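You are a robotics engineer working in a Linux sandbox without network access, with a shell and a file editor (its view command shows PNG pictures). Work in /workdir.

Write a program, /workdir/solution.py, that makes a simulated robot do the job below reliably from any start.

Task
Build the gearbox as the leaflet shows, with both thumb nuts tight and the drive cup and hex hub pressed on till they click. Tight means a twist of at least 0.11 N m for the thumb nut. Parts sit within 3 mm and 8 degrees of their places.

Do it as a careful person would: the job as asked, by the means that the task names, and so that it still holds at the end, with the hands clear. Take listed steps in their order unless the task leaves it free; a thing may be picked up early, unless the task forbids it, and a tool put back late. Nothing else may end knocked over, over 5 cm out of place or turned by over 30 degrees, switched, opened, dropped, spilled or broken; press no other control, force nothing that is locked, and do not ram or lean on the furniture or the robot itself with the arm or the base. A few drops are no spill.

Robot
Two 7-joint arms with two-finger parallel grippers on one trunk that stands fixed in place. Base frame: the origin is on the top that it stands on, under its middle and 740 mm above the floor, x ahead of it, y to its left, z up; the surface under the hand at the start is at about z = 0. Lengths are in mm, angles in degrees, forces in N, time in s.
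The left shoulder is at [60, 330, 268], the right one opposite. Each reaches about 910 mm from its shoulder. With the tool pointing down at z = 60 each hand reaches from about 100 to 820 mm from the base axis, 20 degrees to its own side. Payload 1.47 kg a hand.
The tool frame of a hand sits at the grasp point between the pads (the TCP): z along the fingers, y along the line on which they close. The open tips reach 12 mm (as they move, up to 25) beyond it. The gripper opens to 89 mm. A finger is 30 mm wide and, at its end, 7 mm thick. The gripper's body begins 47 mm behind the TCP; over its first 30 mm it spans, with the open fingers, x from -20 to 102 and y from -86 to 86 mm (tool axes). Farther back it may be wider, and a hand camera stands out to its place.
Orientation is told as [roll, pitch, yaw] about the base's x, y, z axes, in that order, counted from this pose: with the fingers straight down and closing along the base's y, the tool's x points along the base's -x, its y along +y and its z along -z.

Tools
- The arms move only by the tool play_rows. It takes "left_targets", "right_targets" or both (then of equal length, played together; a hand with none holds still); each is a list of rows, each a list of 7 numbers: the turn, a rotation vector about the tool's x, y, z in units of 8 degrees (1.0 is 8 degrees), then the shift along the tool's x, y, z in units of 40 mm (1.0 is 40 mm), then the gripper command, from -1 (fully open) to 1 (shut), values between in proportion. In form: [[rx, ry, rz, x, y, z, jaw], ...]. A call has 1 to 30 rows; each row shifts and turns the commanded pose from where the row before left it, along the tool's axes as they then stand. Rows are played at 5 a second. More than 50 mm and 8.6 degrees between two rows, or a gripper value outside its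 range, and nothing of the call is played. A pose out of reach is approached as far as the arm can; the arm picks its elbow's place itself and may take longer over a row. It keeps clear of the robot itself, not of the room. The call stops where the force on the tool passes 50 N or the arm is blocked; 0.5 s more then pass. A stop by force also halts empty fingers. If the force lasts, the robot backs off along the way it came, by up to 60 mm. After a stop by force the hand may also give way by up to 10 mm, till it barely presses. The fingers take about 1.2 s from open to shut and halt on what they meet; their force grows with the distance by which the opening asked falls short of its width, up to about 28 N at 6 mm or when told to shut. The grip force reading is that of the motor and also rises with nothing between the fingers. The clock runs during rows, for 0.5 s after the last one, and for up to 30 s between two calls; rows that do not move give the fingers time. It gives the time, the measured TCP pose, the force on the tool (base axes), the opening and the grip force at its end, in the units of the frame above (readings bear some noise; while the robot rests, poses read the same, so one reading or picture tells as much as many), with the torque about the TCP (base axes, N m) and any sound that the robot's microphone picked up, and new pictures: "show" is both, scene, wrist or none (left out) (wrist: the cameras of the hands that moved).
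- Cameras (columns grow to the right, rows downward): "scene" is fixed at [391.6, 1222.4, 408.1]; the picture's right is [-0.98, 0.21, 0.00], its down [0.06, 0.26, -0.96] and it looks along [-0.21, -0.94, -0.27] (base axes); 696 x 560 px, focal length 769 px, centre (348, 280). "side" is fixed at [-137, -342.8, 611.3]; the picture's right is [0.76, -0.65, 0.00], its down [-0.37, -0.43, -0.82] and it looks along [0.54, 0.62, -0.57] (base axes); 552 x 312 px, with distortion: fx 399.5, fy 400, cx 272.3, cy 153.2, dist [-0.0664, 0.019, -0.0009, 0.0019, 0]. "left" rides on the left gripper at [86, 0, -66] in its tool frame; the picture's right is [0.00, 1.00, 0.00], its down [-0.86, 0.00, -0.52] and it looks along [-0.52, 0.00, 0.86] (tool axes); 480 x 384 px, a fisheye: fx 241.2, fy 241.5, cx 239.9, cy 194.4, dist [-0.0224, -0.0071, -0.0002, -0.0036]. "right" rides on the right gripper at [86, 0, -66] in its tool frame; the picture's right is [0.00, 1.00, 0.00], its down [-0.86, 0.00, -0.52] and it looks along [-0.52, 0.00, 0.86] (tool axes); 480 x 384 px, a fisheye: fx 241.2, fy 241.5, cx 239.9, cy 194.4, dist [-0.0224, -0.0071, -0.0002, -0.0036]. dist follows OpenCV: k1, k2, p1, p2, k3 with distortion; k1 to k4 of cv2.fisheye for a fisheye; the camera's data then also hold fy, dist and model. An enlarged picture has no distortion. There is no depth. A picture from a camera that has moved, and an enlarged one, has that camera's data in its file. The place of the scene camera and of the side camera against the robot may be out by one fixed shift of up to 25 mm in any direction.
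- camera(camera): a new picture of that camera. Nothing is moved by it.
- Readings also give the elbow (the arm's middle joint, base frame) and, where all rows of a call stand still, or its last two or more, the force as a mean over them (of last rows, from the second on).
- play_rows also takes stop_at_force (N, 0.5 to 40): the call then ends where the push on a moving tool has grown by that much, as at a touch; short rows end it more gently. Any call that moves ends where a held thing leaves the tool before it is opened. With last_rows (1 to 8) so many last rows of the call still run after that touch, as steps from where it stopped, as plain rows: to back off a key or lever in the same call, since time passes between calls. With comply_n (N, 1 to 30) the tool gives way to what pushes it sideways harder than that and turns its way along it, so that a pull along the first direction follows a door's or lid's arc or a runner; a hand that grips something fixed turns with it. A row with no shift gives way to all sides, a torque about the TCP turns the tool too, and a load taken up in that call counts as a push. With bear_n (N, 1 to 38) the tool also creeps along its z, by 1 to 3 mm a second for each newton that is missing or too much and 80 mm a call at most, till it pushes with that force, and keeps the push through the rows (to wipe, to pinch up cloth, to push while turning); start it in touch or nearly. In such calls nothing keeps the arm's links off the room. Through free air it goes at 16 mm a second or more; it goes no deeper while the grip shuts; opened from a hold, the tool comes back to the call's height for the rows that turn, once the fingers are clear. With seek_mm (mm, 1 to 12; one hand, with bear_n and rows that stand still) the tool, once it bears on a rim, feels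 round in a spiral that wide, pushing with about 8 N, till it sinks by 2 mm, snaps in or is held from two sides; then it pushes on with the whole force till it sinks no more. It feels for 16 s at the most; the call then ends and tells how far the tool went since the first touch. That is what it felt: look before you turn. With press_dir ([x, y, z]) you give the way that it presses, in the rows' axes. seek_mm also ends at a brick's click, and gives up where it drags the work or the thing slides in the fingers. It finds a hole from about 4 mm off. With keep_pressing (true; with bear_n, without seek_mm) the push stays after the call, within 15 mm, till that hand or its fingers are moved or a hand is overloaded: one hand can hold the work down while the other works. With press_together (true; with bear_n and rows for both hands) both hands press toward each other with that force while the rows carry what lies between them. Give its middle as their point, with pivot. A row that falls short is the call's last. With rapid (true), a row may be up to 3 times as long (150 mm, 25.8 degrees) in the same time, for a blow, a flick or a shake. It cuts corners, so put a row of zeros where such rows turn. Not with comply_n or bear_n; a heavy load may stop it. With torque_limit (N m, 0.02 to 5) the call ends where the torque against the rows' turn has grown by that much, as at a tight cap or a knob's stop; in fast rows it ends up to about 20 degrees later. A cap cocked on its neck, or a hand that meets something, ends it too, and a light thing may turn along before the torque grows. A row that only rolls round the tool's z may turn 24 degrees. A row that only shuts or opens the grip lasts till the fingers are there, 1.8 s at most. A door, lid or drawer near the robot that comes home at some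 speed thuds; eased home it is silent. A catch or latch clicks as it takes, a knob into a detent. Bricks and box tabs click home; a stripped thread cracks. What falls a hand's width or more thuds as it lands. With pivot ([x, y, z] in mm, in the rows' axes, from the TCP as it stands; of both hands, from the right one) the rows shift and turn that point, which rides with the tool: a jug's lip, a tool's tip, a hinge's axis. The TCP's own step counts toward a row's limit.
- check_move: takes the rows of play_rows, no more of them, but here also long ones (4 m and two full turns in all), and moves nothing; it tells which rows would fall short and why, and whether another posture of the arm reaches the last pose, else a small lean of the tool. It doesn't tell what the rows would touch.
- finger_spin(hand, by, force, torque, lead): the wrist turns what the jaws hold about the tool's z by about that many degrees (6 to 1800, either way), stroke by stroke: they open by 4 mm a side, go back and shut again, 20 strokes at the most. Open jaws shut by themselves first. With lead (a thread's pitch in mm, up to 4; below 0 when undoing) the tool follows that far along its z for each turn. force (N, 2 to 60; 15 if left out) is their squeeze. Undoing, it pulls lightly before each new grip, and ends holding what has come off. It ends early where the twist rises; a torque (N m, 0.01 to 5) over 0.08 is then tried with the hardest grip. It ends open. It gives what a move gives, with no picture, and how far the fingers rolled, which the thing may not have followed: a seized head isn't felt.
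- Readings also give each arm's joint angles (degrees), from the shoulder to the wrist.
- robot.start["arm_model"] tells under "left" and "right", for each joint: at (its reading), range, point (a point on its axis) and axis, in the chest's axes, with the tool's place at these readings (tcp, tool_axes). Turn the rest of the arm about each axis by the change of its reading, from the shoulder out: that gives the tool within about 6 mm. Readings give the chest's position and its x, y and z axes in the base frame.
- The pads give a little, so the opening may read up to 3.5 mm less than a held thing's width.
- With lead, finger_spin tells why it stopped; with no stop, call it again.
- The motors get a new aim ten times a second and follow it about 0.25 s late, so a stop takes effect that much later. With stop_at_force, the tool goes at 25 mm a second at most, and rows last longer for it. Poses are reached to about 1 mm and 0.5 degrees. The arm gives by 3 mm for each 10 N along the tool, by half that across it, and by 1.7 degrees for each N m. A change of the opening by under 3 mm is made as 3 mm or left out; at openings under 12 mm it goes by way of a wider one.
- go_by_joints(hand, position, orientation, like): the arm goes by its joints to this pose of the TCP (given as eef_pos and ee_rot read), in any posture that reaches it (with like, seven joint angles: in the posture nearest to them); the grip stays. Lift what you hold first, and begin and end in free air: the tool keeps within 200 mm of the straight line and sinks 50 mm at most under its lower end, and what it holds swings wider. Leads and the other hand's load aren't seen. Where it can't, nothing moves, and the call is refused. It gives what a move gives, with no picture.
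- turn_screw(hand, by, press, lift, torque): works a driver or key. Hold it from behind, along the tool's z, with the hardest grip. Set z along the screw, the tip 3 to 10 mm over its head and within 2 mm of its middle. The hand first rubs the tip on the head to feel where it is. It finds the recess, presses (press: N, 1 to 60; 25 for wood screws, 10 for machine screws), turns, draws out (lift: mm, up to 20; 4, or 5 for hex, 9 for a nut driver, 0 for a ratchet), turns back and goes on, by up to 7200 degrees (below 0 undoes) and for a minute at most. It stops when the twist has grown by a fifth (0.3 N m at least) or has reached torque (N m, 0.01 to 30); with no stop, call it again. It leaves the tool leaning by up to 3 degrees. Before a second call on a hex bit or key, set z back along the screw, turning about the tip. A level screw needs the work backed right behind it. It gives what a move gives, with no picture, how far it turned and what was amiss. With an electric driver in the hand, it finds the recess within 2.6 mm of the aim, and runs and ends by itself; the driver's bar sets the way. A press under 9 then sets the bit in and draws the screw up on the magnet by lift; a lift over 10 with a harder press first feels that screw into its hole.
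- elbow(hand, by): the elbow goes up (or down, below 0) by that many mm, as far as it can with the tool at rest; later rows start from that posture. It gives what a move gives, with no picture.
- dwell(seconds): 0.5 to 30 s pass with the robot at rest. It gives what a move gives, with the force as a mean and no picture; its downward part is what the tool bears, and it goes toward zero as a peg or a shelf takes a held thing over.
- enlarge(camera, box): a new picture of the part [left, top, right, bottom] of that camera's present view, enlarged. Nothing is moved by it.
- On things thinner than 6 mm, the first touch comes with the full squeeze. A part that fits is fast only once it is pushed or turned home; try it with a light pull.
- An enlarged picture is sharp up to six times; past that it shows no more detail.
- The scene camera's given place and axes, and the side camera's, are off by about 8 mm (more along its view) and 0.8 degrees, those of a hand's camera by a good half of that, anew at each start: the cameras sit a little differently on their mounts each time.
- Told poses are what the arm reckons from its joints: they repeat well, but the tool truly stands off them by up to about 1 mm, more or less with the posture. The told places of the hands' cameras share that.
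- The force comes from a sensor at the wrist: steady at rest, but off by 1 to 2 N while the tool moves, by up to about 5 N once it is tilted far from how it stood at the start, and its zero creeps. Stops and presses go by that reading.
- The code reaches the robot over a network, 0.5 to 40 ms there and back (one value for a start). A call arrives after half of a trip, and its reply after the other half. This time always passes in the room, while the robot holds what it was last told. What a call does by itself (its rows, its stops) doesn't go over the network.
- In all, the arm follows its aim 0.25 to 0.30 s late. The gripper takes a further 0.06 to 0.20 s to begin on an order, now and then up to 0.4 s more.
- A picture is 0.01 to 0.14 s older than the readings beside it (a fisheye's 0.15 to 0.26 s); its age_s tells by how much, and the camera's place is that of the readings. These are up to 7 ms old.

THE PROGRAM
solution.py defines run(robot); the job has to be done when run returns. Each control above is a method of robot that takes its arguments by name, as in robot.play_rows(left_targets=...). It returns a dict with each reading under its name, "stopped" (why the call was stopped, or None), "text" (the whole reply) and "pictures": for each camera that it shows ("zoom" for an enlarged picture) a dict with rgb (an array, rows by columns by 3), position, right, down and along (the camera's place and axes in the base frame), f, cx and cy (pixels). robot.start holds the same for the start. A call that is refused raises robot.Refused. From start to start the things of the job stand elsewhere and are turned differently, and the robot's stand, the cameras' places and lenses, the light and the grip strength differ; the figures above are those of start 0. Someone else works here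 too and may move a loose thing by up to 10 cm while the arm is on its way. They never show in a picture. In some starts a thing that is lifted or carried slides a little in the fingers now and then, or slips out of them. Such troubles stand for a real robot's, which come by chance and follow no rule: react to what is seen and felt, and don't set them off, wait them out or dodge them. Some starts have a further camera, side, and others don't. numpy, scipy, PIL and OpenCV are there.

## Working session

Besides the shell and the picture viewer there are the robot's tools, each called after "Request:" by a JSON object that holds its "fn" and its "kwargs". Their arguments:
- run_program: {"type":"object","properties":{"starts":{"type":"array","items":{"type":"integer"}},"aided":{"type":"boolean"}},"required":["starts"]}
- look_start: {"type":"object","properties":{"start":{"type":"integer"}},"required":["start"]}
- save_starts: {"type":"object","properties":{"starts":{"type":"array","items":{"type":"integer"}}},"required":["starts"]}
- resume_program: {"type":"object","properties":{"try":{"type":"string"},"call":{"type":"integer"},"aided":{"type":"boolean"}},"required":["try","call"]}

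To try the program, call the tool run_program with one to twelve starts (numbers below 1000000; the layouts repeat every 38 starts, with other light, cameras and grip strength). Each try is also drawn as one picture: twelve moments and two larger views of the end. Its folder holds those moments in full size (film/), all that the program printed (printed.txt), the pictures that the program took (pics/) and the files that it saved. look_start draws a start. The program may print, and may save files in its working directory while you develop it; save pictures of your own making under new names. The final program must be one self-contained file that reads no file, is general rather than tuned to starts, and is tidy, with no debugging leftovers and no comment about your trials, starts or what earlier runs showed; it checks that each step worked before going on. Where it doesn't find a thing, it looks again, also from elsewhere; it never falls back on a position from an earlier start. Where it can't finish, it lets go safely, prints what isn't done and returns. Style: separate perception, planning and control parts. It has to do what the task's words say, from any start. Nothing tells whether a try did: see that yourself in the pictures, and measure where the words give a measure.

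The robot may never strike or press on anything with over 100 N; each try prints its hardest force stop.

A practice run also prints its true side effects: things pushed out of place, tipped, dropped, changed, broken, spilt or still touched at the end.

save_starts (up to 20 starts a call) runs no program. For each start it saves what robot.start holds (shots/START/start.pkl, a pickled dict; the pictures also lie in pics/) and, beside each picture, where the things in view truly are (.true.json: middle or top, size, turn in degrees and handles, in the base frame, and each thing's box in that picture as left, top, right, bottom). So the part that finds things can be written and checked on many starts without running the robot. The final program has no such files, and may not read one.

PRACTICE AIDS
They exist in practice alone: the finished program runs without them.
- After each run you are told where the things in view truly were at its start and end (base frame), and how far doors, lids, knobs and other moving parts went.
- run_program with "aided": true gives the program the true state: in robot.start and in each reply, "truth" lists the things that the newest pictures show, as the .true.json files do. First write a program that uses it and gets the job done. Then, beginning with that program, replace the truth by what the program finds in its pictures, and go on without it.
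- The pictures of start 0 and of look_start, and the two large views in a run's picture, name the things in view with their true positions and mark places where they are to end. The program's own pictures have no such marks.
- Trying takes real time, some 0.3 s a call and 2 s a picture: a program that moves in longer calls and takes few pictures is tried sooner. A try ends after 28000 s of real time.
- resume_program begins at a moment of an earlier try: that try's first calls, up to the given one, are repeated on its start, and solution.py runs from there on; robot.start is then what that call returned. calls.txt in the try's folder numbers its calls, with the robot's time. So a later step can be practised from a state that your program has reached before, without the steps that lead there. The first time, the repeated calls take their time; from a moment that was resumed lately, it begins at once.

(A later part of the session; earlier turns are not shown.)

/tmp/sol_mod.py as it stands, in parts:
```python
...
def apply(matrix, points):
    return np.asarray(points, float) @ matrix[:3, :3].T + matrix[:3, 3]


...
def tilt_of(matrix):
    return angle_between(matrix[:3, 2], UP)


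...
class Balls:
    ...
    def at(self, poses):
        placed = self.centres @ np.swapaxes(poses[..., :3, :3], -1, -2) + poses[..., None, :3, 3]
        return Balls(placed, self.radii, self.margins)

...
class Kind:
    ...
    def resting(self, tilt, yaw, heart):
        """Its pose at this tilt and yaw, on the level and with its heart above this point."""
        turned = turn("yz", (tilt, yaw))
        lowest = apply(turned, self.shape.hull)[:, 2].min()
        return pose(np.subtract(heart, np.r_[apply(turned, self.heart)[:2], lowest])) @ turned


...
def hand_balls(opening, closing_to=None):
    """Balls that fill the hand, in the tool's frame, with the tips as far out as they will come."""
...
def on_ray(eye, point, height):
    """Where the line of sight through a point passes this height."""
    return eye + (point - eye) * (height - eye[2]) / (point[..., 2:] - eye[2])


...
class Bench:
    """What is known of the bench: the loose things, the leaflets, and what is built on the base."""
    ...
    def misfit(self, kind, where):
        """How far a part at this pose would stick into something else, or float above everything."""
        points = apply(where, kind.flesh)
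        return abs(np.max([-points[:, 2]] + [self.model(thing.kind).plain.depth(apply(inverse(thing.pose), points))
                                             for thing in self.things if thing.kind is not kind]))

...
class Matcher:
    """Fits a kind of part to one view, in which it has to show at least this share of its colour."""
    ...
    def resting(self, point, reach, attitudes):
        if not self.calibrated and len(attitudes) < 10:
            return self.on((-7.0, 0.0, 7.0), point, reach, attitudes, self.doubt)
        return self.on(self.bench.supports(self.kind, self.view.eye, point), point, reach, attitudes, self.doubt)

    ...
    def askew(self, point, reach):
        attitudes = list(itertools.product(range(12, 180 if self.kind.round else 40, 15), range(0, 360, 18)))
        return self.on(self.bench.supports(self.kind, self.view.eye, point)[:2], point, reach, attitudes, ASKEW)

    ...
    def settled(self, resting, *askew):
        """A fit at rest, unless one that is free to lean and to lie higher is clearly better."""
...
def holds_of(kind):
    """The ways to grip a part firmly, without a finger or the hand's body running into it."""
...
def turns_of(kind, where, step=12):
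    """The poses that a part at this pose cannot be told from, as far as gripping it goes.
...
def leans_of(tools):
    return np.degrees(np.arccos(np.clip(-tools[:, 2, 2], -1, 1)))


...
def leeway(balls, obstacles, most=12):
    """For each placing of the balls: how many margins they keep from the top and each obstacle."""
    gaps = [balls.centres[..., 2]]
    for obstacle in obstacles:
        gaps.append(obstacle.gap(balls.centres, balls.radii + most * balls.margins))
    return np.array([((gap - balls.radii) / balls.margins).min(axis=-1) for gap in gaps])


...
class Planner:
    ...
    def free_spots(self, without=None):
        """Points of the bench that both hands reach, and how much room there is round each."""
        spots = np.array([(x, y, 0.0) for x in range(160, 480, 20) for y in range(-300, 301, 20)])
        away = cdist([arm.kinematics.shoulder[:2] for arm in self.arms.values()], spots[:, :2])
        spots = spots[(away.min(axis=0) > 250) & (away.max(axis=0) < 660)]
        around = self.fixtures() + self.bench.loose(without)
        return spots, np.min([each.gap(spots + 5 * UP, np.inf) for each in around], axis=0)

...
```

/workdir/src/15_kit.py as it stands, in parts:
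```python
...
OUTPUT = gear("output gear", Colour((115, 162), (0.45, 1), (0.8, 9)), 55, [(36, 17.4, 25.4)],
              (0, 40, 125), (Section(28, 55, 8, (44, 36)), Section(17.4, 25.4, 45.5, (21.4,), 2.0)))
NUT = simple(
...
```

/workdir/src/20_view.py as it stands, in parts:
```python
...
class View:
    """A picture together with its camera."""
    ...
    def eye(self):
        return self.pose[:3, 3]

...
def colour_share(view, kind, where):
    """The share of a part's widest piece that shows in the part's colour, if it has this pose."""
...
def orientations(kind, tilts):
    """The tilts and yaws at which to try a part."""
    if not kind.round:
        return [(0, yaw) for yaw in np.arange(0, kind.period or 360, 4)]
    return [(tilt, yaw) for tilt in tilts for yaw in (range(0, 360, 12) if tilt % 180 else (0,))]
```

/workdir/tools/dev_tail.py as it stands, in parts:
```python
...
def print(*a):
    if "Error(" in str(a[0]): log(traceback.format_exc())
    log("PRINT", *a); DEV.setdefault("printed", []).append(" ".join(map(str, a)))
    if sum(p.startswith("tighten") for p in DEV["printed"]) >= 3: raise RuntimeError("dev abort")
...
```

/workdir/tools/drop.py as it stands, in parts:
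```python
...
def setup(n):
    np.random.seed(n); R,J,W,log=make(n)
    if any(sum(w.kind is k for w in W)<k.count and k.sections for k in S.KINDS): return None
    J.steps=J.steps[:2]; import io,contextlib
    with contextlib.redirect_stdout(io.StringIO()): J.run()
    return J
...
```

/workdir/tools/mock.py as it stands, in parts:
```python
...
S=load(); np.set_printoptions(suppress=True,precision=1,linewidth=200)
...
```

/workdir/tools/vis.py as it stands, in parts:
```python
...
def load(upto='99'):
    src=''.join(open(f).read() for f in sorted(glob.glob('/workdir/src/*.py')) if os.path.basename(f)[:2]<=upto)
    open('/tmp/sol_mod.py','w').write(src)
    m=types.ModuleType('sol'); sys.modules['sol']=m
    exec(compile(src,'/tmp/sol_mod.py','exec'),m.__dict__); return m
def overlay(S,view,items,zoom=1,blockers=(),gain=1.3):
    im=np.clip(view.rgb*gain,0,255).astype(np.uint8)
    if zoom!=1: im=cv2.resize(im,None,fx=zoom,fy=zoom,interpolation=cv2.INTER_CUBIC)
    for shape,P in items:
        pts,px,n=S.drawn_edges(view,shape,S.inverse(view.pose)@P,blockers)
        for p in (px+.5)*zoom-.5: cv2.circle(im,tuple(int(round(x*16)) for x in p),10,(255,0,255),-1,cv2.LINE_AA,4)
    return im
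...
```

View /workdir/v/a.png

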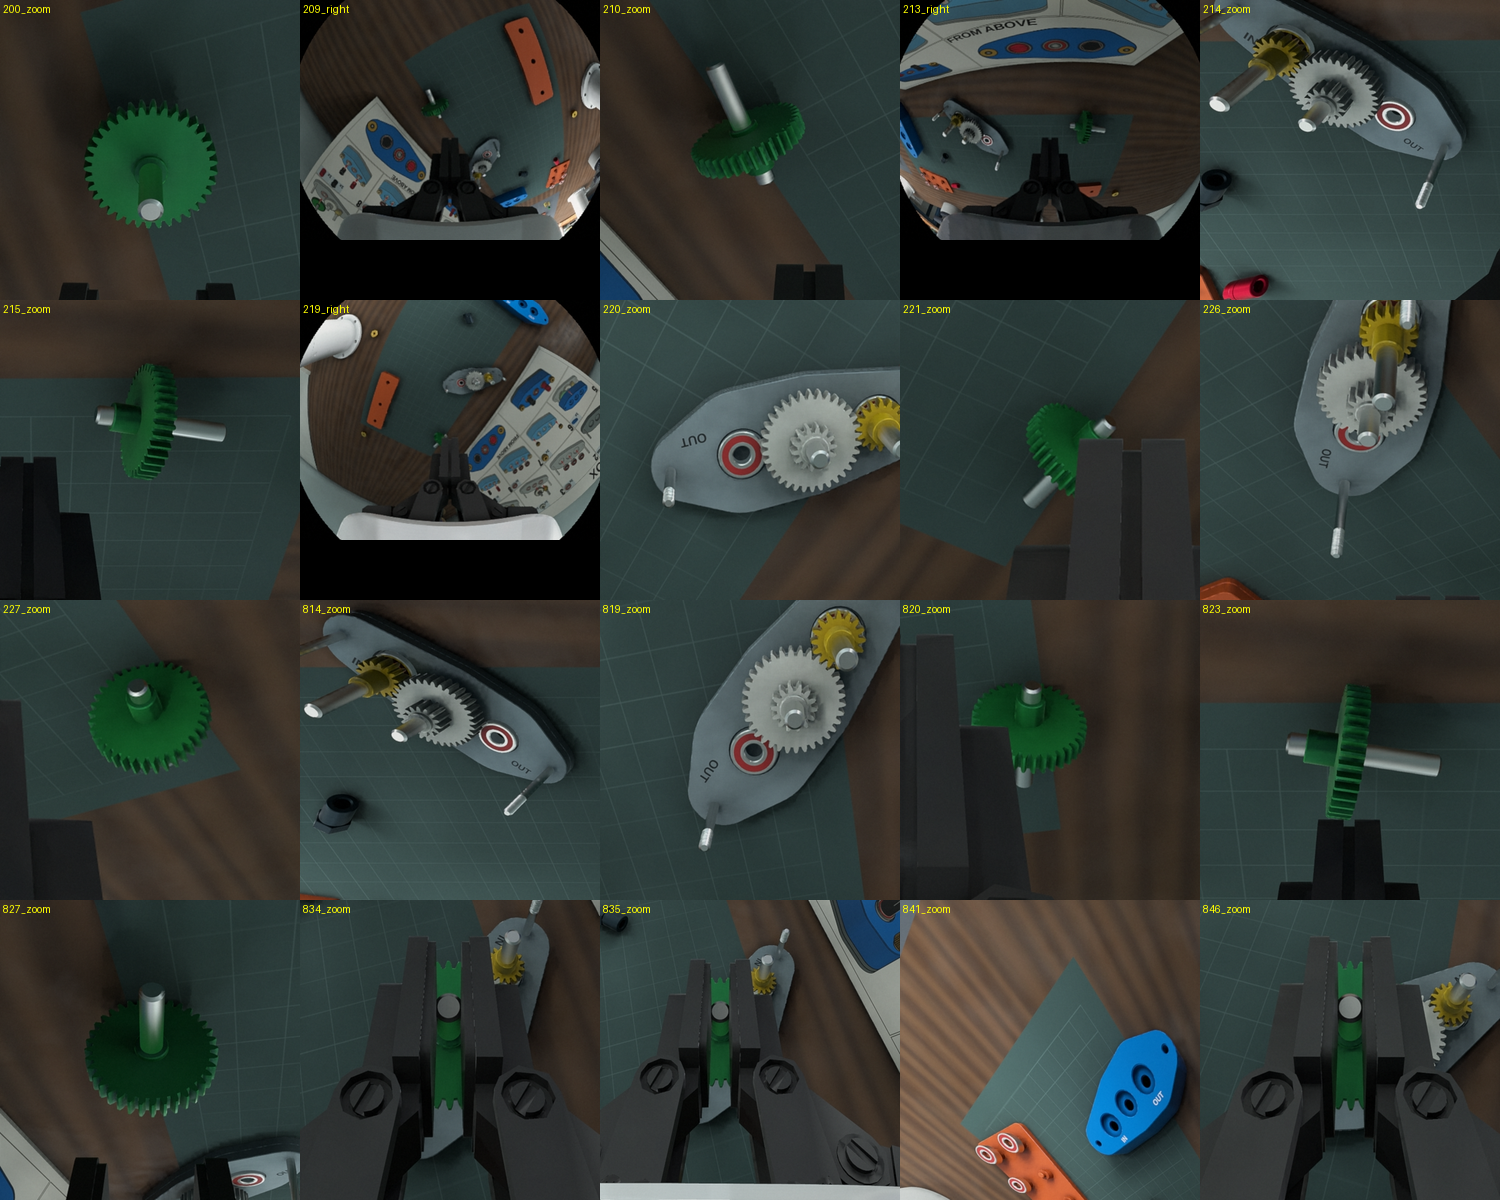

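```bash
cd /workdir && cat src/27_bench.py; grep -n "^SURE\|^CERTAIN\|CERTAIN =" src/*.py; cat tools/vis.py | head -40; cat runs/053_start1161/pics/210_zoom.json
```

```text
SURE, CERTAIN = 0.4, 0.56
KIT_LENGTH = 720.0


@dataclass(eq=False)
class Thing:
    """A loose thing on the bench, and how well it matched the picture in which it was found."""
    kind: Kind
    pose: np.ndarray
    score: float = 1.0


class Bench:
    """What is known of the bench: the loose things, the leaflets, and what is built on the base."""

    def __init__(self):
        self.things, self.ghosts, self.leaflets = [], [], []
        self.built = {}
        self.assembly = BASE
        self.span = None

    @property
    def base(self):
        return next(iter(self.all(BASE)), None)

    def all(self, kind):
        return [thing for thing in self.things if thing.kind is kind]

    def model(self, kind):
        """The kind as it now looks: the base bears what is built on it."""
        return self.assembly if kind is BASE else kind

    def heart(self, thing):
        return apply(thing.pose, self.model(thing.kind).heart)

    def missing(self, kind):
        return max(0, kind.count - len(self.all(kind)) - sum(seat.kind is kind for seat in self.built))

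    def seat_heart(self, seat):
        return apply(self.base.pose @ seat.pose(), seat.kind.heart)

    def open_seats(self, kind):
        """The empty seats into which a part of this kind may have fallen."""
        return [seat for seat in [seat for seat in SEATS if seat not in self.built][:3] if seat.kind is kind]

    def build(self, seat, height):
        """Notes the height of the foot of the part in this seat, or with None that it is empty."""
        self.built = {other: z for other, z in {**self.built, seat: height}.items() if z is not None}
        stack = self.stack()
        self.assembly = replace(BASE, shape=stack, plain=stack, colour=(COVER if LID in self.built else BASE).colour)

    def at_seat(self, seat):
        """The loose parts of its kind that lie about level in this seat, each with its pose against the seat."""
        found = [(thing, inverse(self.base.pose @ seat.pose(0)) @ thing.pose) for thing in self.all(seat.kind)]
        return [(thing, where) for thing, where in found
                if np.hypot(*where[:2, 3]) < 5 and -11 < where[2, 3] - seat.home < 14 and abs(where[2, 2]) > 0.75]

    def adopt(self, seat):
        """Notes a loose part as built in if it already stands in this seat, and tells whether one does."""
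        for thing, where in self.at_seat(seat):
            centred = seat in NUTS + CAPS or np.hypot(*where[:2, 3]) < 2
            if centred and where[2, 3] < seat.highest and tilt_of(where) < 6:
                self.things.remove(thing)
                self.build(seat, seat.home)
                return True
        return False

    def stack(self, without=None):
        """The shape of the base with the parts on it; those that can lean or turn are not drawn."""
        left_out = [without] + LOWER_BEARINGS * (LID in self.built)
        return Stack([(BASE.shape, np.zeros(3), True)]
                     + [(seat.kind.plain, seat.pose(z)[:3, 3], seat.kind in (BEARING, COVER))
                        for seat, z in self.built.items() if seat not in left_out])

    def stretch(self):
        """From where to where along the bench the kit is known to lie."""
        ys = [self.heart(thing)[1] for thing in self.things] + list(self.span or ())
        return (min(ys), max(ys)) if ys else None

    def note_span(self):
        self.span = self.stretch()

    def outlying(self, ys):
        """How far beyond the kit's known stretch these places lie."""
        low, high = self.stretch() or (-np.inf, np.inf)
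        return np.maximum(low - ys, ys - high).clip(0)

    def may_hold_kit(self, ys):
        """Which of these places are near enough to the rest of the kit for a part of it to lie there."""
        low, high = self.stretch() or (0, 0)
        return self.outlying(ys) < max(KIT_LENGTH - (high - low), 200)

    def supports(self, kind, eye, point):
        """The heights on which a part that is seen along this line may rest."""
        if kind is BASE or not kind.sections:
            return [0.0]
        heights, floor = {0.0, RACK_SHOULDER * (kind is BEARING)}, 0.0
        for thing in self.things:
            if not thing.kind.round and thing.kind is not kind and tilt_of(thing.pose) < 5:
                for solid in self.model(thing.kind).plain.solids:
                    inset = solid.inset(apply(inverse(thing.pose), on_ray(eye, point, solid.top + 5)))
                    if solid.radius > 5.5 and inset > -6:
                        heights.add(solid.top)
                        floor = max(floor, solid.top * (inset > 10))
        heights = {height for height in heights if height >= floor}
        for seat in SEATS if self.base else ():
            place, seen = (self.base.pose @ seat.pose())[:3, 3], on_ray(eye, point, seat.home + kind.heart[2])
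            if seat.kind is kind and distance(seen, place) < 12 + kind.heart[2]:
                heights.add(seat.home)
        return sorted(heights, reverse=True)

    def misfit(self, kind, where):
        """How far a part at this pose would stick into something else, or float above everything."""
        points = apply(where, kind.flesh)
        return abs(np.max([-points[:, 2]] + [self.model(thing.kind).plain.depth(apply(inverse(thing.pose), points))
                                             for thing in self.things if thing.kind is not kind]))

    def buried(self, kind, where):
        """Whether a part at this pose would have its heart inside a nut or cap that is built in."""
        return any(seat.kind.plain.gap(apply(inverse(self.base.pose @ seat.pose(z)) @ where, kind.heart[None]))[0] < 0
                   for seat, z in self.built.items() if self.base and seat in NUTS + CAPS)

    def note(self, thing):
        """Notes a thing that was seen, and tells whether it is new. Where one proved false, it takes a better match."""
        def are_there(things):
            return sum(distance(self.heart(other), self.heart(thing)) < thing.kind.shape.size
                       for other in things if other.kind is thing.kind)

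        built = [Thing(seat.kind, self.base.pose @ seat.pose(z)) for seat, z in self.built.items() if self.base]
        new = thing.score > min(SURE + 0.06 * are_there(self.ghosts), CERTAIN) and not are_there(self.things + built)
        if new:
            self.things.append(thing)
        return new

    def forget(self, thing):
        self.things.remove(thing)
        self.ghosts.append(thing)

    def near(self, thing, kinds):
        """The other things of these kinds that stand close to a thing."""
        hull = apply(thing.pose, thing.kind.plain.hull)
        return [other for other in self.things if other.kind in kinds and other is not thing
                and Obstacle(other.kind.plain, other.pose).gap(hull, np.inf).min() < 25]

    def loose(self, *without):
        return [Obstacle(self.model(thing.kind).plain, thing.pose, 0.0 if thing.kind is BASE else 1.0)
                for thing in self.things if thing not in without]

    def furniture(self):
        return [Obstacle(LEAFLET, leaflet, 6.0) for leaflet in self.leaflets] + TRUNK

    def unknown(self):
        """The room that the hands keep out of, since no picture has shown it to be empty."""
        far = 1500.0
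        low, high = self.span or ((self.heart(self.base)[1] + way * 60 for way in (-1, 1)) if self.base else (0, 0))
        blocks = [((-far, high + 110, 0), (far, far, 145)), ((-far, -far, 0), (far, low - 160, 145)),
                  ((-far, -far, 0), (far, min(-455, low - 450), far)), ((735, -far, 0), (far, far, far))]
        if not self.span:
            blocks.append(((-far, -far, 0), (far, far, 70 if self.base else 145)))
        if not self.leaflets:
            blocks.append(((425, -far, 0), (far, far, 280)))
        return [Obstacle(Block(*corners)) for corners in blocks]


src/27_bench.py:1:SURE, CERTAIN = 0.4, 0.56
import sys,pickle,glob,types,os
import numpy as np, cv2
sys.path.insert(0,'/workdir/tools')
from pm import sheet
def load(upto='99'):
    src=''.join(open(f).read() for f in sorted(glob.glob('/workdir/src/*.py')) if os.path.basename(f)[:2]<=upto)
    open('/tmp/sol_mod.py','w').write(src)
    m=types.ModuleType('sol'); sys.modules['sol']=m
    exec(compile(src,'/tmp/sol_mod.py','exec'),m.__dict__); return m
def overlay(S,view,items,zoom=1,blockers=(),gain=1.3):
    im=np.clip(view.rgb*gain,0,255).astype(np.uint8)
    if zoom!=1: im=cv2.resize(im,None,fx=zoom,fy=zoom,interpolation=cv2.INTER_CUBIC)
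    for shape,P in items:
        pts,px,n=S.drawn_edges(view,shape,S.inverse(view.pose)@P,blockers)
        for p in (px+.5)*zoom-.5: cv2.circle(im,tuple(int(round(x*16)) for x in p),10,(255,0,255),-1,cv2.LINE_AA,4)
    return im
def ortho(S,view,P,z,xr,yr,res=8,grid=5):
    X,Y=np.meshgrid(np.arange(*xr,1/res),np.arange(yr[1],yr[0],-1/res))
    im=np.clip(view.sample(view.project(S.apply(P,np.dstack([X,Y,0*X+z]))))*1.3,0,255).astype(np.uint8)
    for x in range(int(np.ceil(xr[0]/grid))*grid,int(xr[1]),grid):
        for y in range(int(np.ceil(yr[0]/grid))*grid,int(yr[1]),grid):
            cv2.circle(im,(int((x-xr[0])*res),int((yr[1]-y)*res)),2 if x%(2*grid)==0 and y%(2*grid)==0 else 1,(255,255,0) if x and y else (255,0,0),-1)
    return im
{"position": [359.5, -549.3, 249.1], "right": [-0.8682, 0.4963, 0.0002], "down": [0.4265, 0.7457, 0.5117], "along": [0.2538, 0.4444, -0.8591], "f": 984.6, "cx": 333.3, "cy": 316.5, "age_s": 0.238}
```

```bash
cd /workdir && cat > tools/flip2.py <<'EOF'
import sys; sys.path.insert(0,'/workdir/tools')
from drop import *
J=setup(3); B=J.bench; P=J.planner; k=S.CLUSTER
spots,room=P.free_spots(); spot=spots[room.argmax()]
t0=time.time()
for tilt in (127,26,45,60,70):
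    ok=[]
    for i,h in enumerate(S.holds_of(k)):
        tools=np.vstack([S.turns_of(k,k.resting(tilt,y,spot)) for y in range(0,360,60)])@h.tool
        l=S.leans_of(tools); tools=tools[l<=64]
        if len(tools) and (S.leeway(S.hand_balls(h.width+7,h.width).at(tools),[]).min(axis=0)>=1).any(): ok.append((i,round(h.width),round(S.tilt_of(h.tool)),round(S.leans_of(tools).min())))
    print(tilt,ok)
print(k.heart,k.shape.middle,time.time()-t0)
EOF
timeout 100 python tools/flip2.py
```

```text
127 [(58, 43, 15, 38), (59, 43, 15, 38), (60, 43, 15, 38), (61, 43, 30, 23), (62, 43, 30, 23), (63, 43, 30, 23), (64, 43, 45, 8), (65, 43, 45, 8), (66, 43, 45, 8), (67, 43, 60, 7), (68, 43, 60, 7), (69, 43, 60, 7), (70, 43, 75, 22), (71, 43, 75, 22), (72, 43, 75, 22), (73, 43, 90, 37), (74, 43, 90, 37), (75, 43, 90, 37), (106, 43, 105, 52), (107, 43, 105, 52), (109, 43, 90, 37), (110, 43, 90, 37), (111, 43, 90, 37), (112, 43, 75, 22), (113, 43, 75, 22), (114, 43, 75, 22), (115, 43, 60, 7), (116, 43, 60, 7), (117, 43, 60, 7), (118, 43, 45, 8), (119, 43, 45, 8), (120, 43, 45, 8), (121, 43, 30, 23), (122, 43, 30, 23), (123, 43, 30, 23), (124, 43, 15, 38), (126, 43, 15, 38), (127, 43, 0, 53), (128, 43, 0, 53)]
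26 [(4, 8, 90, 64), (5, 8, 90, 64), (6, 8, 105, 49), (7, 8, 105, 49), (8, 8, 120, 34), (9, 8, 120, 34), (10, 8, 135, 19), (11, 8, 135, 19), (12, 8, 135, 19), (13, 8, 135, 19), (14, 8, 150, 4), (15, 8, 150, 4), (16, 8, 150, 4), (17, 8, 150, 4), (18, 8, 150, 4), (19, 8, 150, 4), (20, 8, 165, 11), (21, 8, 165, 11), (22, 8, 165, 11), (23, 8, 165, 11), (24, 8, 165, 11), (25, 8, 165, 11), (26, 8, 180, 26), (27, 8, 180, 26), (28, 8, 180, 26), (29, 8, 180, 26), (30, 8, 180, 26), (31, 8, 180, 26), (32, 8, 165, 11), (33, 8, 165, 11), (34, 8, 165, 11), (35, 8, 165, 11), (36, 8, 165, 11), (37, 8, 165, 11), (38, 8, 150, 4), (39, 8, 150, 4), (40, 8, 150, 4), (41, 8, 150, 4), (42, 8, 150, 4), (43, 8, 150, 4), (44, 8, 135, 19), (45, 8, 135, 19), (46, 8, 135, 19), (47, 8, 135, 19), (48, 8, 120, 34), (49, 8, 120, 34), (50, 8, 105, 49), (51, 8, 105, 49), (74, 43, 90, 64), (77, 43, 105, 49), (79, 43, 120, 34), (80, 43, 120, 34), (82, 43, 135, 19), (83, 43, 135, 19), (84, 43, 135, 19), (85, 43, 150, 4), (86, 43, 150, 4), (87, 43, 150, 4), (88, 43, 165, 11), (89, 43, 165, 11), (90, 43, 165, 11), (91, 43, 180, 26), (92, 43, 180, 26), (93, 43, 180, 26), (94, 43, 165, 11), (95, 43, 165, 11), (96, 43, 165, 11), (97, 43, 150, 4), (98, 43, 150, 4), (99, 43, 150, 4), (100, 43, 135, 19), (101, 43, 135, 19), (102, 43, 135, 19), (103, 43, 120, 34), (105, 43, 120, 34)]
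45 [(2, 8, 75, 60), (3, 8, 75, 60), (4, 8, 90, 45), (5, 8, 90, 45), (6, 8, 105, 30), (7, 8, 105, 30), (8, 8, 120, 15), (9, 8, 120, 15), (10, 8, 135, 0), (11, 8, 135, 0), (12, 8, 135, 0), (13, 8, 135, 0), (14, 8, 150, 15), (15, 8, 150, 15), (16, 8, 150, 15), (17, 8, 150, 15), (18, 8, 150, 15), (19, 8, 150, 15), (20, 8, 165, 30), (21, 8, 165, 30), (22, 8, 165, 30), (23, 8, 165, 30), (24, 8, 165, 30), (25, 8, 165, 30), (26, 8, 180, 45), (27, 8, 180, 45), (28, 8, 180, 45), (29, 8, 180, 45), (30, 8, 180, 45), (31, 8, 180, 45), (32, 8, 165, 30), (33, 8, 165, 30), (34, 8, 165, 30), (35, 8, 165, 30), (36, 8, 165, 30), (37, 8, 165, 30), (38, 8, 150, 15), (39, 8, 150, 15), (40, 8, 150, 15), (41, 8, 150, 15), (42, 8, 150, 15), (43, 8, 150, 15), (44, 8, 135, 0), (45, 8, 135, 0), (46, 8, 135, 0), (47, 8, 135, 0), (48, 8, 120, 15), (49, 8, 120, 15), (50, 8, 105, 30), (51, 8, 105, 30), (52, 8, 90, 45), (53, 8, 90, 45), (70, 43, 75, 60), (71, 43, 75, 60), (73, 43, 90, 45), (74, 43, 90, 45), (76, 43, 105, 30), (77, 43, 105, 30), (78, 43, 105, 30), (79, 43, 120, 15), (80, 43, 120, 15), (81, 43, 120, 15), (82, 43, 135, 0), (83, 43, 135, 0), (84, 43, 135, 0), (85, 43, 150, 15), (86, 43, 150, 15), (87, 43, 150, 15), (88, 43, 165, 30), (89, 43, 165, 30), (90, 43, 165, 30), (91, 43, 180, 45), (92, 43, 180, 45), (94, 43, 165, 30), (95, 43, 165, 30), (96, 43, 165, 30), (97, 43, 150, 15), (98, 43, 150, 15), (99, 43, 150, 15), (100, 43, 135, 0), (101, 43, 135, 0), (102, 43, 135, 0), (103, 43, 120, 15), (104, 43, 120, 15), (105, 43, 120, 15), (106, 43, 105, 30), (107, 43, 105, 30), (108, 43, 105, 30)]
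60 [(0, 8, 60, 60), (1, 8, 60, 60), (2, 8, 75, 45), (3, 8, 75, 45), (4, 8, 90, 30), (5, 8, 90, 30), (6, 8, 105, 15), (7, 8, 105, 15), (8, 8, 120, 0), (9, 8, 120, 0), (10, 8, 135, 15), (11, 8, 135, 15), (12, 8, 135, 15), (13, 8, 135, 15), (14, 8, 150, 30), (15, 8, 150, 30), (16, 8, 150, 30), (17, 8, 150, 30), (18, 8, 150, 30), (19, 8, 150, 30), (20, 8, 165, 45), (21, 8, 165, 45), (24, 8, 165, 45), (25, 8, 165, 45), (26, 8, 180, 60), (27, 8, 180, 60), (28, 8, 180, 60), (29, 8, 180, 60), (30, 8, 180, 60), (31, 8, 180, 60), (32, 8, 165, 45), (33, 8, 165, 45), (34, 8, 165, 45), (35, 8, 165, 45), (36, 8, 165, 45), (37, 8, 165, 45), (38, 8, 150, 30), (39, 8, 150, 30), (40, 8, 150, 30), (41, 8, 150, 30), (42, 8, 150, 30), (43, 8, 150, 30), (44, 8, 135, 15), (45, 8, 135, 15), (46, 8, 135, 15), (47, 8, 135, 15), (48, 8, 120, 0), (49, 8, 120, 0), (50, 8, 105, 15), (51, 8, 105, 15), (52, 8, 90, 30), (53, 8, 90, 30), (54, 8, 75, 45), (55, 8, 75, 45), (67, 43, 60, 60), (68, 43, 60, 60), (70, 43, 75, 45), (71, 43, 75, 45), (73, 43, 90, 30), (74, 43, 90, 30), (75, 43, 90, 30), (76, 43, 105, 15), (77, 43, 105, 15), (78, 43, 105, 15), (79, 43, 120, 0), (80, 43, 120, 0), (81, 43, 120, 0), (82, 43, 135, 15), (83, 43, 135, 15), (84, 43, 135, 15), (85, 43, 150, 30), (86, 43, 150, 30), (87, 43, 150, 30), (91, 43, 180, 60), (92, 43, 180, 60), (94, 43, 165, 45), (95, 43, 165, 45), (97, 43, 150, 30), (98, 43, 150, 30), (99, 43, 150, 30), (100, 43, 135, 15), (101, 43, 135, 15), (102, 43, 135, 15), (103, 43, 120, 0), (104, 43, 120, 0), (105, 43, 120, 0), (106, 43, 105, 15), (107, 43, 105, 15), (108, 43, 105, 15), (109, 43, 90, 30), (110, 43, 90, 30), (111, 43, 90, 30)]
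70 [(0, 8, 60, 50), (1, 8, 60, 50), (2, 8, 75, 35), (3, 8, 75, 35), (4, 8, 90, 20), (5, 8, 90, 20), (6, 8, 105, 5), (7, 8, 105, 5), (8, 8, 120, 10), (9, 8, 120, 10), (10, 8, 135, 25), (11, 8, 135, 25), (12, 8, 135, 25), (13, 8, 135, 25), (14, 8, 150, 40), (15, 8, 150, 40), (16, 8, 150, 40), (17, 8, 150, 40), (18, 8, 150, 40), (19, 8, 150, 40), (32, 8, 165, 55), (33, 8, 165, 55), (34, 8, 165, 55), (35, 8, 165, 55), (36, 8, 165, 55), (37, 8, 165, 55), (38, 8, 150, 40), (39, 8, 150, 40), (40, 8, 150, 40), (41, 8, 150, 40), (42, 8, 150, 40), (43, 8, 150, 40), (44, 8, 135, 25), (45, 8, 135, 25), (46, 8, 135, 25), (47, 8, 135, 25), (48, 8, 120, 10), (49, 8, 120, 10), (50, 8, 105, 5), (51, 8, 105, 5), (52, 8, 90, 20), (53, 8, 90, 20), (54, 8, 75, 35), (55, 8, 75, 35), (67, 43, 60, 50), (68, 43, 60, 50), (70, 43, 75, 35), (71, 43, 75, 35), (72, 43, 75, 35), (73, 43, 90, 20), (74, 43, 90, 20), (75, 43, 90, 20), (76, 43, 105, 5), (77, 43, 105, 5), (78, 43, 105, 5), (79, 43, 120, 10), (80, 43, 120, 10), (81, 43, 120, 10), (82, 43, 135, 25), (83, 43, 135, 25), (84, 43, 135, 25), (85, 43, 150, 40), (87, 43, 150, 40), (94, 43, 165, 55), (95, 43, 165, 55), (97, 43, 150, 40), (98, 43, 150, 40), (99, 43, 150, 40), (100, 43, 135, 25), (101, 43, 135, 25), (102, 43, 135, 25), (103, 43, 120, 10), (104, 43, 120, 10), (105, 43, 120, 10), (106, 43, 105, 5), (107, 43, 105, 5), (108, 43, 105, 5), (109, 43, 90, 20), (110, 43, 90, 20), (111, 43, 90, 20), (112, 43, 75, 35), (113, 43, 75, 35), (114, 43, 75, 35)]
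[ 0.   0.  12.8] [ 0.  0. 21.] 0.29614686965942383
```

```bash
cd /workdir && sed -n '/^class View/,/^def /p' src/20_view.py | head -40; sed -n '/^def orientations/,/^def /p;/^def recognise/,/^def /p;/^def colour_share/,/^def /p' src/*.py; cat > tools/g1161.py <<'EOF'
import sys,json,time; sys.path.insert(0,'/workdir/tools')
from vis import *
S=load(); np.set_printoptions(suppress=True,precision=1,linewidth=200)
d='runs/053_start1161/pics/'; ims=[]
for n in sys.argv[1:]:
    p=json.load(open(d+n+'_zoom.json')); p['rgb']=cv2.imread(d+n+'_zoom.png')[...,::-1].copy()
    v=S.View(p,np.eye(4)); B=S.Bench(); k=S.OUTPUT
    h,w=p['rgb'].shape[:2]
    ray=np.array(p['along'])+np.array(p['right'])*(w/2-p['cx'])/p['f']+np.array(p['down'])*(h/2-p['cy'])/p['f']
    point=S.on_ray(v.eye,v.eye+ray*200,10.0); reach=9+k.shape.size/4
    m=S.Matcher(B,v,k,[],True,0.4); t=time.time()
    f=m.resting(point,reach,S.orientations(k,k.rests)); a=m.askew(point,reach); s=m.settled(f,a)
    def ps(f): return f"{f.score:.2f} t{S.tilt_of(f.pose):.0f} {S.apply(f.pose,k.heart)} col {S.colour_share(v,k,f.pose):.2f} mis {B.misfit(k,f.pose):.1f}"
    print(n,point,'|',ps(f),'|',ps(a),'|',ps(s),f'{time.time()-t:.0f}s')
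    ims.append(cv2.resize(overlay(S,v,[(k.shape,s.pose)]),(400,400)))
cv2.imwrite('v/a.png',np.hstack(ims)[...,::-1])
EOF
timeout 200 python tools/g1161.py 210 215 227 823
```

```text
class View:
    """A picture together with its camera."""

    def __init__(self, picture, correction=np.eye(4)):
        axes = np.column_stack([picture[key] for key in ("right", "down", "along")])
        self.told = pose(picture["position"], Rotation.from_matrix(axes).as_matrix())
        self.pose = self.told @ correction
        self.rgb = np.asarray(picture["rgb"], np.float32)
        self.smooth = cv2.GaussianBlur(self.rgb, (0, 0), 0.8)
        self.height, self.width = self.rgb.shape[:2]
        self.focal = np.array([picture["f"], picture.get("fy", picture["f"])], float)
        self.centre = np.array([picture["cx"], picture["cy"]], float) - 0.5
        self.model, self.dist = picture.get("model"), picture.get("dist")
        grain = np.linalg.norm(self.smooth[::4, 2::4] - self.smooth[::4, :-2:4], axis=2)
        self.grain = max(0.4, float(np.median(grain)) / 2)
        self.maps = {}

    @property
    def eye(self):
        return self.pose[:3, 3]

    def pixels(self, local):
        """Where points given in the camera's frame show."""
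        if self.model == "fisheye":
            off = np.maximum(np.hypot(local[..., 0], local[..., 1]), 1e-9)
            angle = np.minimum(np.arctan2(off, local[..., 2]), 1.45)
            bent = angle * (1 + sum(k * angle ** (2 * i + 2) for i, k in enumerate(self.dist)))
            flat = local[..., :2] * (bent / off)[..., None]
        else:
            flat = local[..., :2] / np.maximum(local[..., 2:], 1e-3)
        return flat * self.focal + self.centre

    def project(self, points):
        return self.pixels(apply(inverse(self.pose), points))

    def inside(self, pixels, border=2):
        return np.all((pixels >= border)
                      & (pixels < np.array([self.width, self.height]) - 1 - border), axis=-1)

    def scale_at(self, point):
def colour_share(view, kind, where):
    """The share of a part's widest piece that shows in the part's colour, if it has this pose."""
    solid = max(kind.plain.solids, key=lambda solid: solid.radius ** 2 * (solid.top - solid.foot))
    inner = np.array([solid.rim(solid.foot + share * (solid.top - solid.foot), 0.3 * solid.radius)[:, :3]
                      for share in (0.2, 0.5, 0.8)])
    rgb = view.sample(view.project(apply(where, inner)))
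    return float(kind.colour.likeness(rgb, np.median(view.rgb.mean(axis=2))).mean())


def best_of(fits):
def recognise(view, kind, guesses, reach, doubt, blockers):
    """The best fit of a part within reach of any guess, along the first two axes of the doubt."""
    plane = doubt.axes.T[:2]
    roughs = sweep(view, kind.plain, guesses, reach, np.clip(kind.shape.size / 30, 0.6, 1.5), blockers, plane)
    detailed = kind.round and kind.period > 0
    if detailed:
        phases = [turn("z", angle) for angle in np.arange(0, kind.period, min(kind.period / 3, 20))]
        roughs = [fit for rough in rivals(kind, roughs, 8, 0)
                  for fit in sweep(view, kind.shape, [rough.pose @ phase for phase in phases], 4.0, 0.5,
                                   blockers, plane)[:1]]
        roughs.sort(key=lambda fit: -fit.score)
    fits = [fit_shape(view, kind.shape, rough.pose, doubt, blockers, detailed)
            for rough in list(rivals(kind, roughs, 3, 4 if detailed else 15))[:5]]
    return best_of(fits + [Fit(guesses[0], 0.0)])


def orientations(kind, tilts):
def orientations(kind, tilts):
    """The tilts and yaws at which to try a part."""
    if not kind.round:
        return [(0, yaw) for yaw in np.arange(0, kind.period or 360, 4)]
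    return [(tilt, yaw) for tilt in tilts for yaw in (range(0, 360, 12) if tilt % 180 else (0,))]


class Chart:
    """A wide picture laid flat on the bench, where things are spotted by their colour."""
    CELL = 2.0

    def __init__(self, view):
        self.view, self.eye = view, view.eye
        x, y = np.meshgrid(np.arange(-60, 660, self.CELL), self.eye[1] + np.arange(-520, 520, self.CELL),
                           indexing="ij")
        self.points = np.dstack([x, y, 0 * x])
        pixels = view.project(self.points)
        self.rgb = view.sample(pixels)
        self.bench_grey = self.rgb.mean(axis=2).astype(np.uint8)
        self.seen = view.inside(pixels) & (np.linalg.norm(pixels - view.centre, axis=2) < view.focal[0])

    def discount(self, hull):
        """Keeps a big bright thing with this hull from counting as bench, against which small things stand out."""
        cells = (on_ray(self.eye, hull, 0.0) - self.points[0, 0])[:, 1::-1] / self.CELL
        cv2.fillConvexPoly(self.bench_grey, cv2.convexHull(cells.astype(np.int32)),
                           float(np.median(self.bench_grey[self.seen])))

    def spots(self, kind):
        """Points of the bench behind which a thing of this kind may show; the likeliest come first."""
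        radius = max(solid.radius for solid in kind.plain.solids) / self.CELL
        around = cv2.medianBlur(self.bench_grey, 2 * int(np.clip(2.5 * radius, 14, 60)) + 1)
        likeness = (self.seen * kind.colour.likeness(self.rgb, around)).astype(np.float32)
        patch = (cv2.GaussianBlur(likeness, (0, 0), 0.55 * radius)
                 - cv2.GaussianBlur(likeness, (0, 0), 1.4 * radius))
        peaks = (patch == ndimage.maximum_filter(patch, int(2 * radius) + 1)) & (patch > 0.06)
        return self.points[peaks][np.argsort(-patch[peaks])]

    def leaflets(self):
        """The poses of the leaflets, from the straight edges at which they stand on the bench."""
        back = int(np.searchsorted(self.points[:, 0, 0], 400))
        cool = np.log(self.rgb[back:, :, 1:].sum(axis=2) + 10)
        pale = self.rgb.min(axis=2) > 0.7 * self.rgb.max(axis=2)
        paper = (cool[4:] - cool[:-4] > 0.35) & (pale & self.seen)[back + 4:]
        paper = ndimage.binary_opening(paper, np.ones((1, 5)))
        columns = np.flatnonzero(paper.any(axis=0))
        front = self.points[back + 3 + paper.argmax(axis=0)[columns], columns, :2]
        poses = []
        while len(front) * self.CELL > 160:
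            runs = []
            for slope in np.tan(np.radians(np.arange(-12, 12.5, 0.75))):
                offsets = front[:, 0] - slope * front[:, 1]
                near = np.abs(offsets - offsets[:, None]) < 3
                line = front[near[near.sum(axis=1).argmax()]]
                runs += np.split(line, np.flatnonzero(np.diff(line[:, 1]) > 150) + 1)
            edge = max(runs, key=len)
            if len(edge) * self.CELL < 160:
                break
            near, far = sorted(edge[[0, -1], 1], key=lambda y: abs(y - self.eye[1]))
            middle = near + np.sign(far - near) * max(LEAFLET_WIDTH, abs(far - near)) / 2
            slope, offset = np.polyfit(edge[:, 1], edge[:, 0], 1)
            poses.append(shift(offset + slope * middle, middle)
                         @ turn("xz", (90, -np.degrees(np.arctan(slope)))))
            front = front[np.abs(front[:, 1] - middle) > LEAFLET_WIDTH / 2 + 10]
        return poses


def on_ray(eye, point, height):
210 [ 440.1 -459.    10. ] | 0.10 t125 [ 436.8 -467.9   22.6] col 0.19 mis 0.1 | 0.13 t131 [ 434.2 -467.1   23.7] col 0.27 mis 1.3 | 0.10 t125 [ 436.8 -467.9   22.6] col 0.19 mis 0.1 2s
215 [ 414.3 -474.9   10. ] | 0.15 t125 [ 438.2 -471.4   22.5] col 0.34 mis 0.1 | 0.14 t102 [ 437.4 -471.6   22.5] col 0.38 mis 1.0 | 0.15 t125 [ 438.2 -471.4   22.5] col 0.34 mis 0.1 2s
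227 [ 421.5 -513.3   10. ] | 0.19 t40 [ 432.7 -485.7   19. ] col 0.95 mis 0.0 | 0.23 t87 [ 437.9 -477.3   24.2] col 0.69 mis 0.9 | 0.19 t40 [ 432.7 -485.7   19. ] col 0.95 mis 0.0 2s
823 [ 431.7 -469.3   10. ] | 0.15 t125 [ 439.6 -469.5   22.6] col 0.17 mis 0.1 | 0.14 t101 [ 437.8 -469.3   22.3] col 0.31 mis 1.2 | 0.15 t125 [ 439.6 -469.5   22.6] col 0.17 mis 0.1 2s
```

View /workdir/v/a.png

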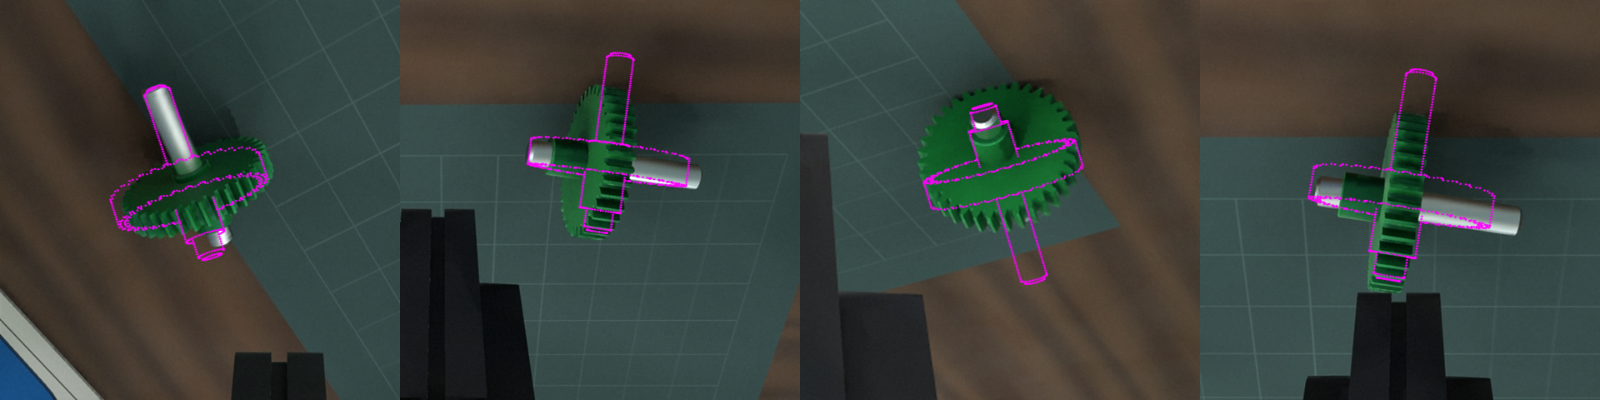

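```bash
cd /workdir && sed -i 's/(0, 40, 125), (Section(28, 55/(0, 40, 90, 125), (Section(28, 55/' src/15_kit.py && timeout 200 python tools/g1161.py 210 215 227 823 827; sed -n '/^def sweep/,/^def recognise/p' src/*.py
```

```text
210 [ 440.1 -459.    10. ] | 0.14 t90 [ 433.2 -469.4   23.6] col 0.20 mis 0.4 | 0.13 t131 [ 434.2 -467.1   23.7] col 0.27 mis 1.3 | 0.14 t90 [ 433.2 -469.4   23.6] col 0.20 mis 0.4 2s
215 [ 414.3 -474.9   10. ] | 0.35 t90 [ 440.  -468.    23.6] col 0.66 mis 0.4 | 0.14 t102 [ 437.4 -471.6   22.5] col 0.38 mis 1.0 | 0.35 t90 [ 440.  -468.    23.6] col 0.66 mis 0.4 2s
227 [ 421.5 -513.3   10. ] | 0.25 t90 [ 437.6 -476.7   23.6] col 0.68 mis 0.5 | 0.23 t87 [ 437.9 -477.3   24.2] col 0.69 mis 0.9 | 0.25 t90 [ 437.6 -476.7   23.6] col 0.68 mis 0.5 2s
823 [ 431.7 -469.3   10. ] | 0.26 t90 [ 438.8 -468.3   23.5] col 0.40 mis 0.3 | 0.14 t101 [ 437.8 -469.3   22.3] col 0.31 mis 1.2 | 0.61 t90 [ 438.8 -468.2   23.6] col 0.43 mis 0.4 2s
827 [ 437.9 -456.1   10. ] | 0.16 t90 [ 435.  -471.4   23.6] col 0.04 mis 0.4 | 0.11 t86 [ 434.9 -473.5   23.3] col 0.02 mis 0.1 | 0.16 t90 [ 435.  -471.4   23.6] col 0.04 mis 0.4 2s
def sweep(view, shape, guesses, reach, cell, blockers, plane):
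    """Slides each guessed pose over a plane to where its edges match best; the best come first."""
    shrink = min(1.0, round(1 / (cell * view.scale_at(apply(guesses[0], shape.middle))), 2))
    maps = view.edge_maps(shrink)
    steps = np.arange(-int(reach / cell / 1.2), reach / cell / 1.2) * cell * 1.2
    slides = np.stack(np.meshgrid(steps, steps), axis=-1).reshape(-1, 2)
    slides = slides[np.hypot(*slides.T) <= reach] @ plane
    moves = (slides @ view.pose[:3, :3]).astype(np.float32)
    every = max(2, int(shape.size / 9))
    fits = []
    for guess in guesses:
        local = inverse(view.pose) @ guess
        points, _, normals = drawn_edges(view, shape, local, blockers, every)
        if len(points) >= 15:
            way = np.round(np.arctan2(normals[:, 1], normals[:, 0]) / np.pi * 8).astype(int) % 8
            pixels = view.pixels(apply(local, points).astype(np.float32) + moves[:, None])
            column, row = (np.clip((pixels[..., i] + 0.5) * shrink, 0, maps.shape[2 - i] - 1).astype(int)
                           for i in (0, 1))
            scores = maps[way, row, column].sum(axis=1) / (len(points) + 10)
            fits.append(Fit(pose(slides[scores.argmax()]) @ guess, float(scores.max())))
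    return sorted(fits, key=lambda fit: -fit.score)


def rivals(kind, fits, count, apart):
    """Of these ranked fits, the first few at each tilt that differ in the way they point."""
    ways = {}
    for fit in fits:
        others = ways.setdefault(round(tilt_of(fit.pose) / 20), [])
        way = fit.pose[:3, 2 if kind.round else 0]
        if (fit.score > 0.5 * fits[0].score and len(others) < count
                and all(angle_between(way, other) >= apart for other in others)):
            others.append(way)
            yield fit


def recognise(view, kind, guesses, reach, doubt, blockers):
```

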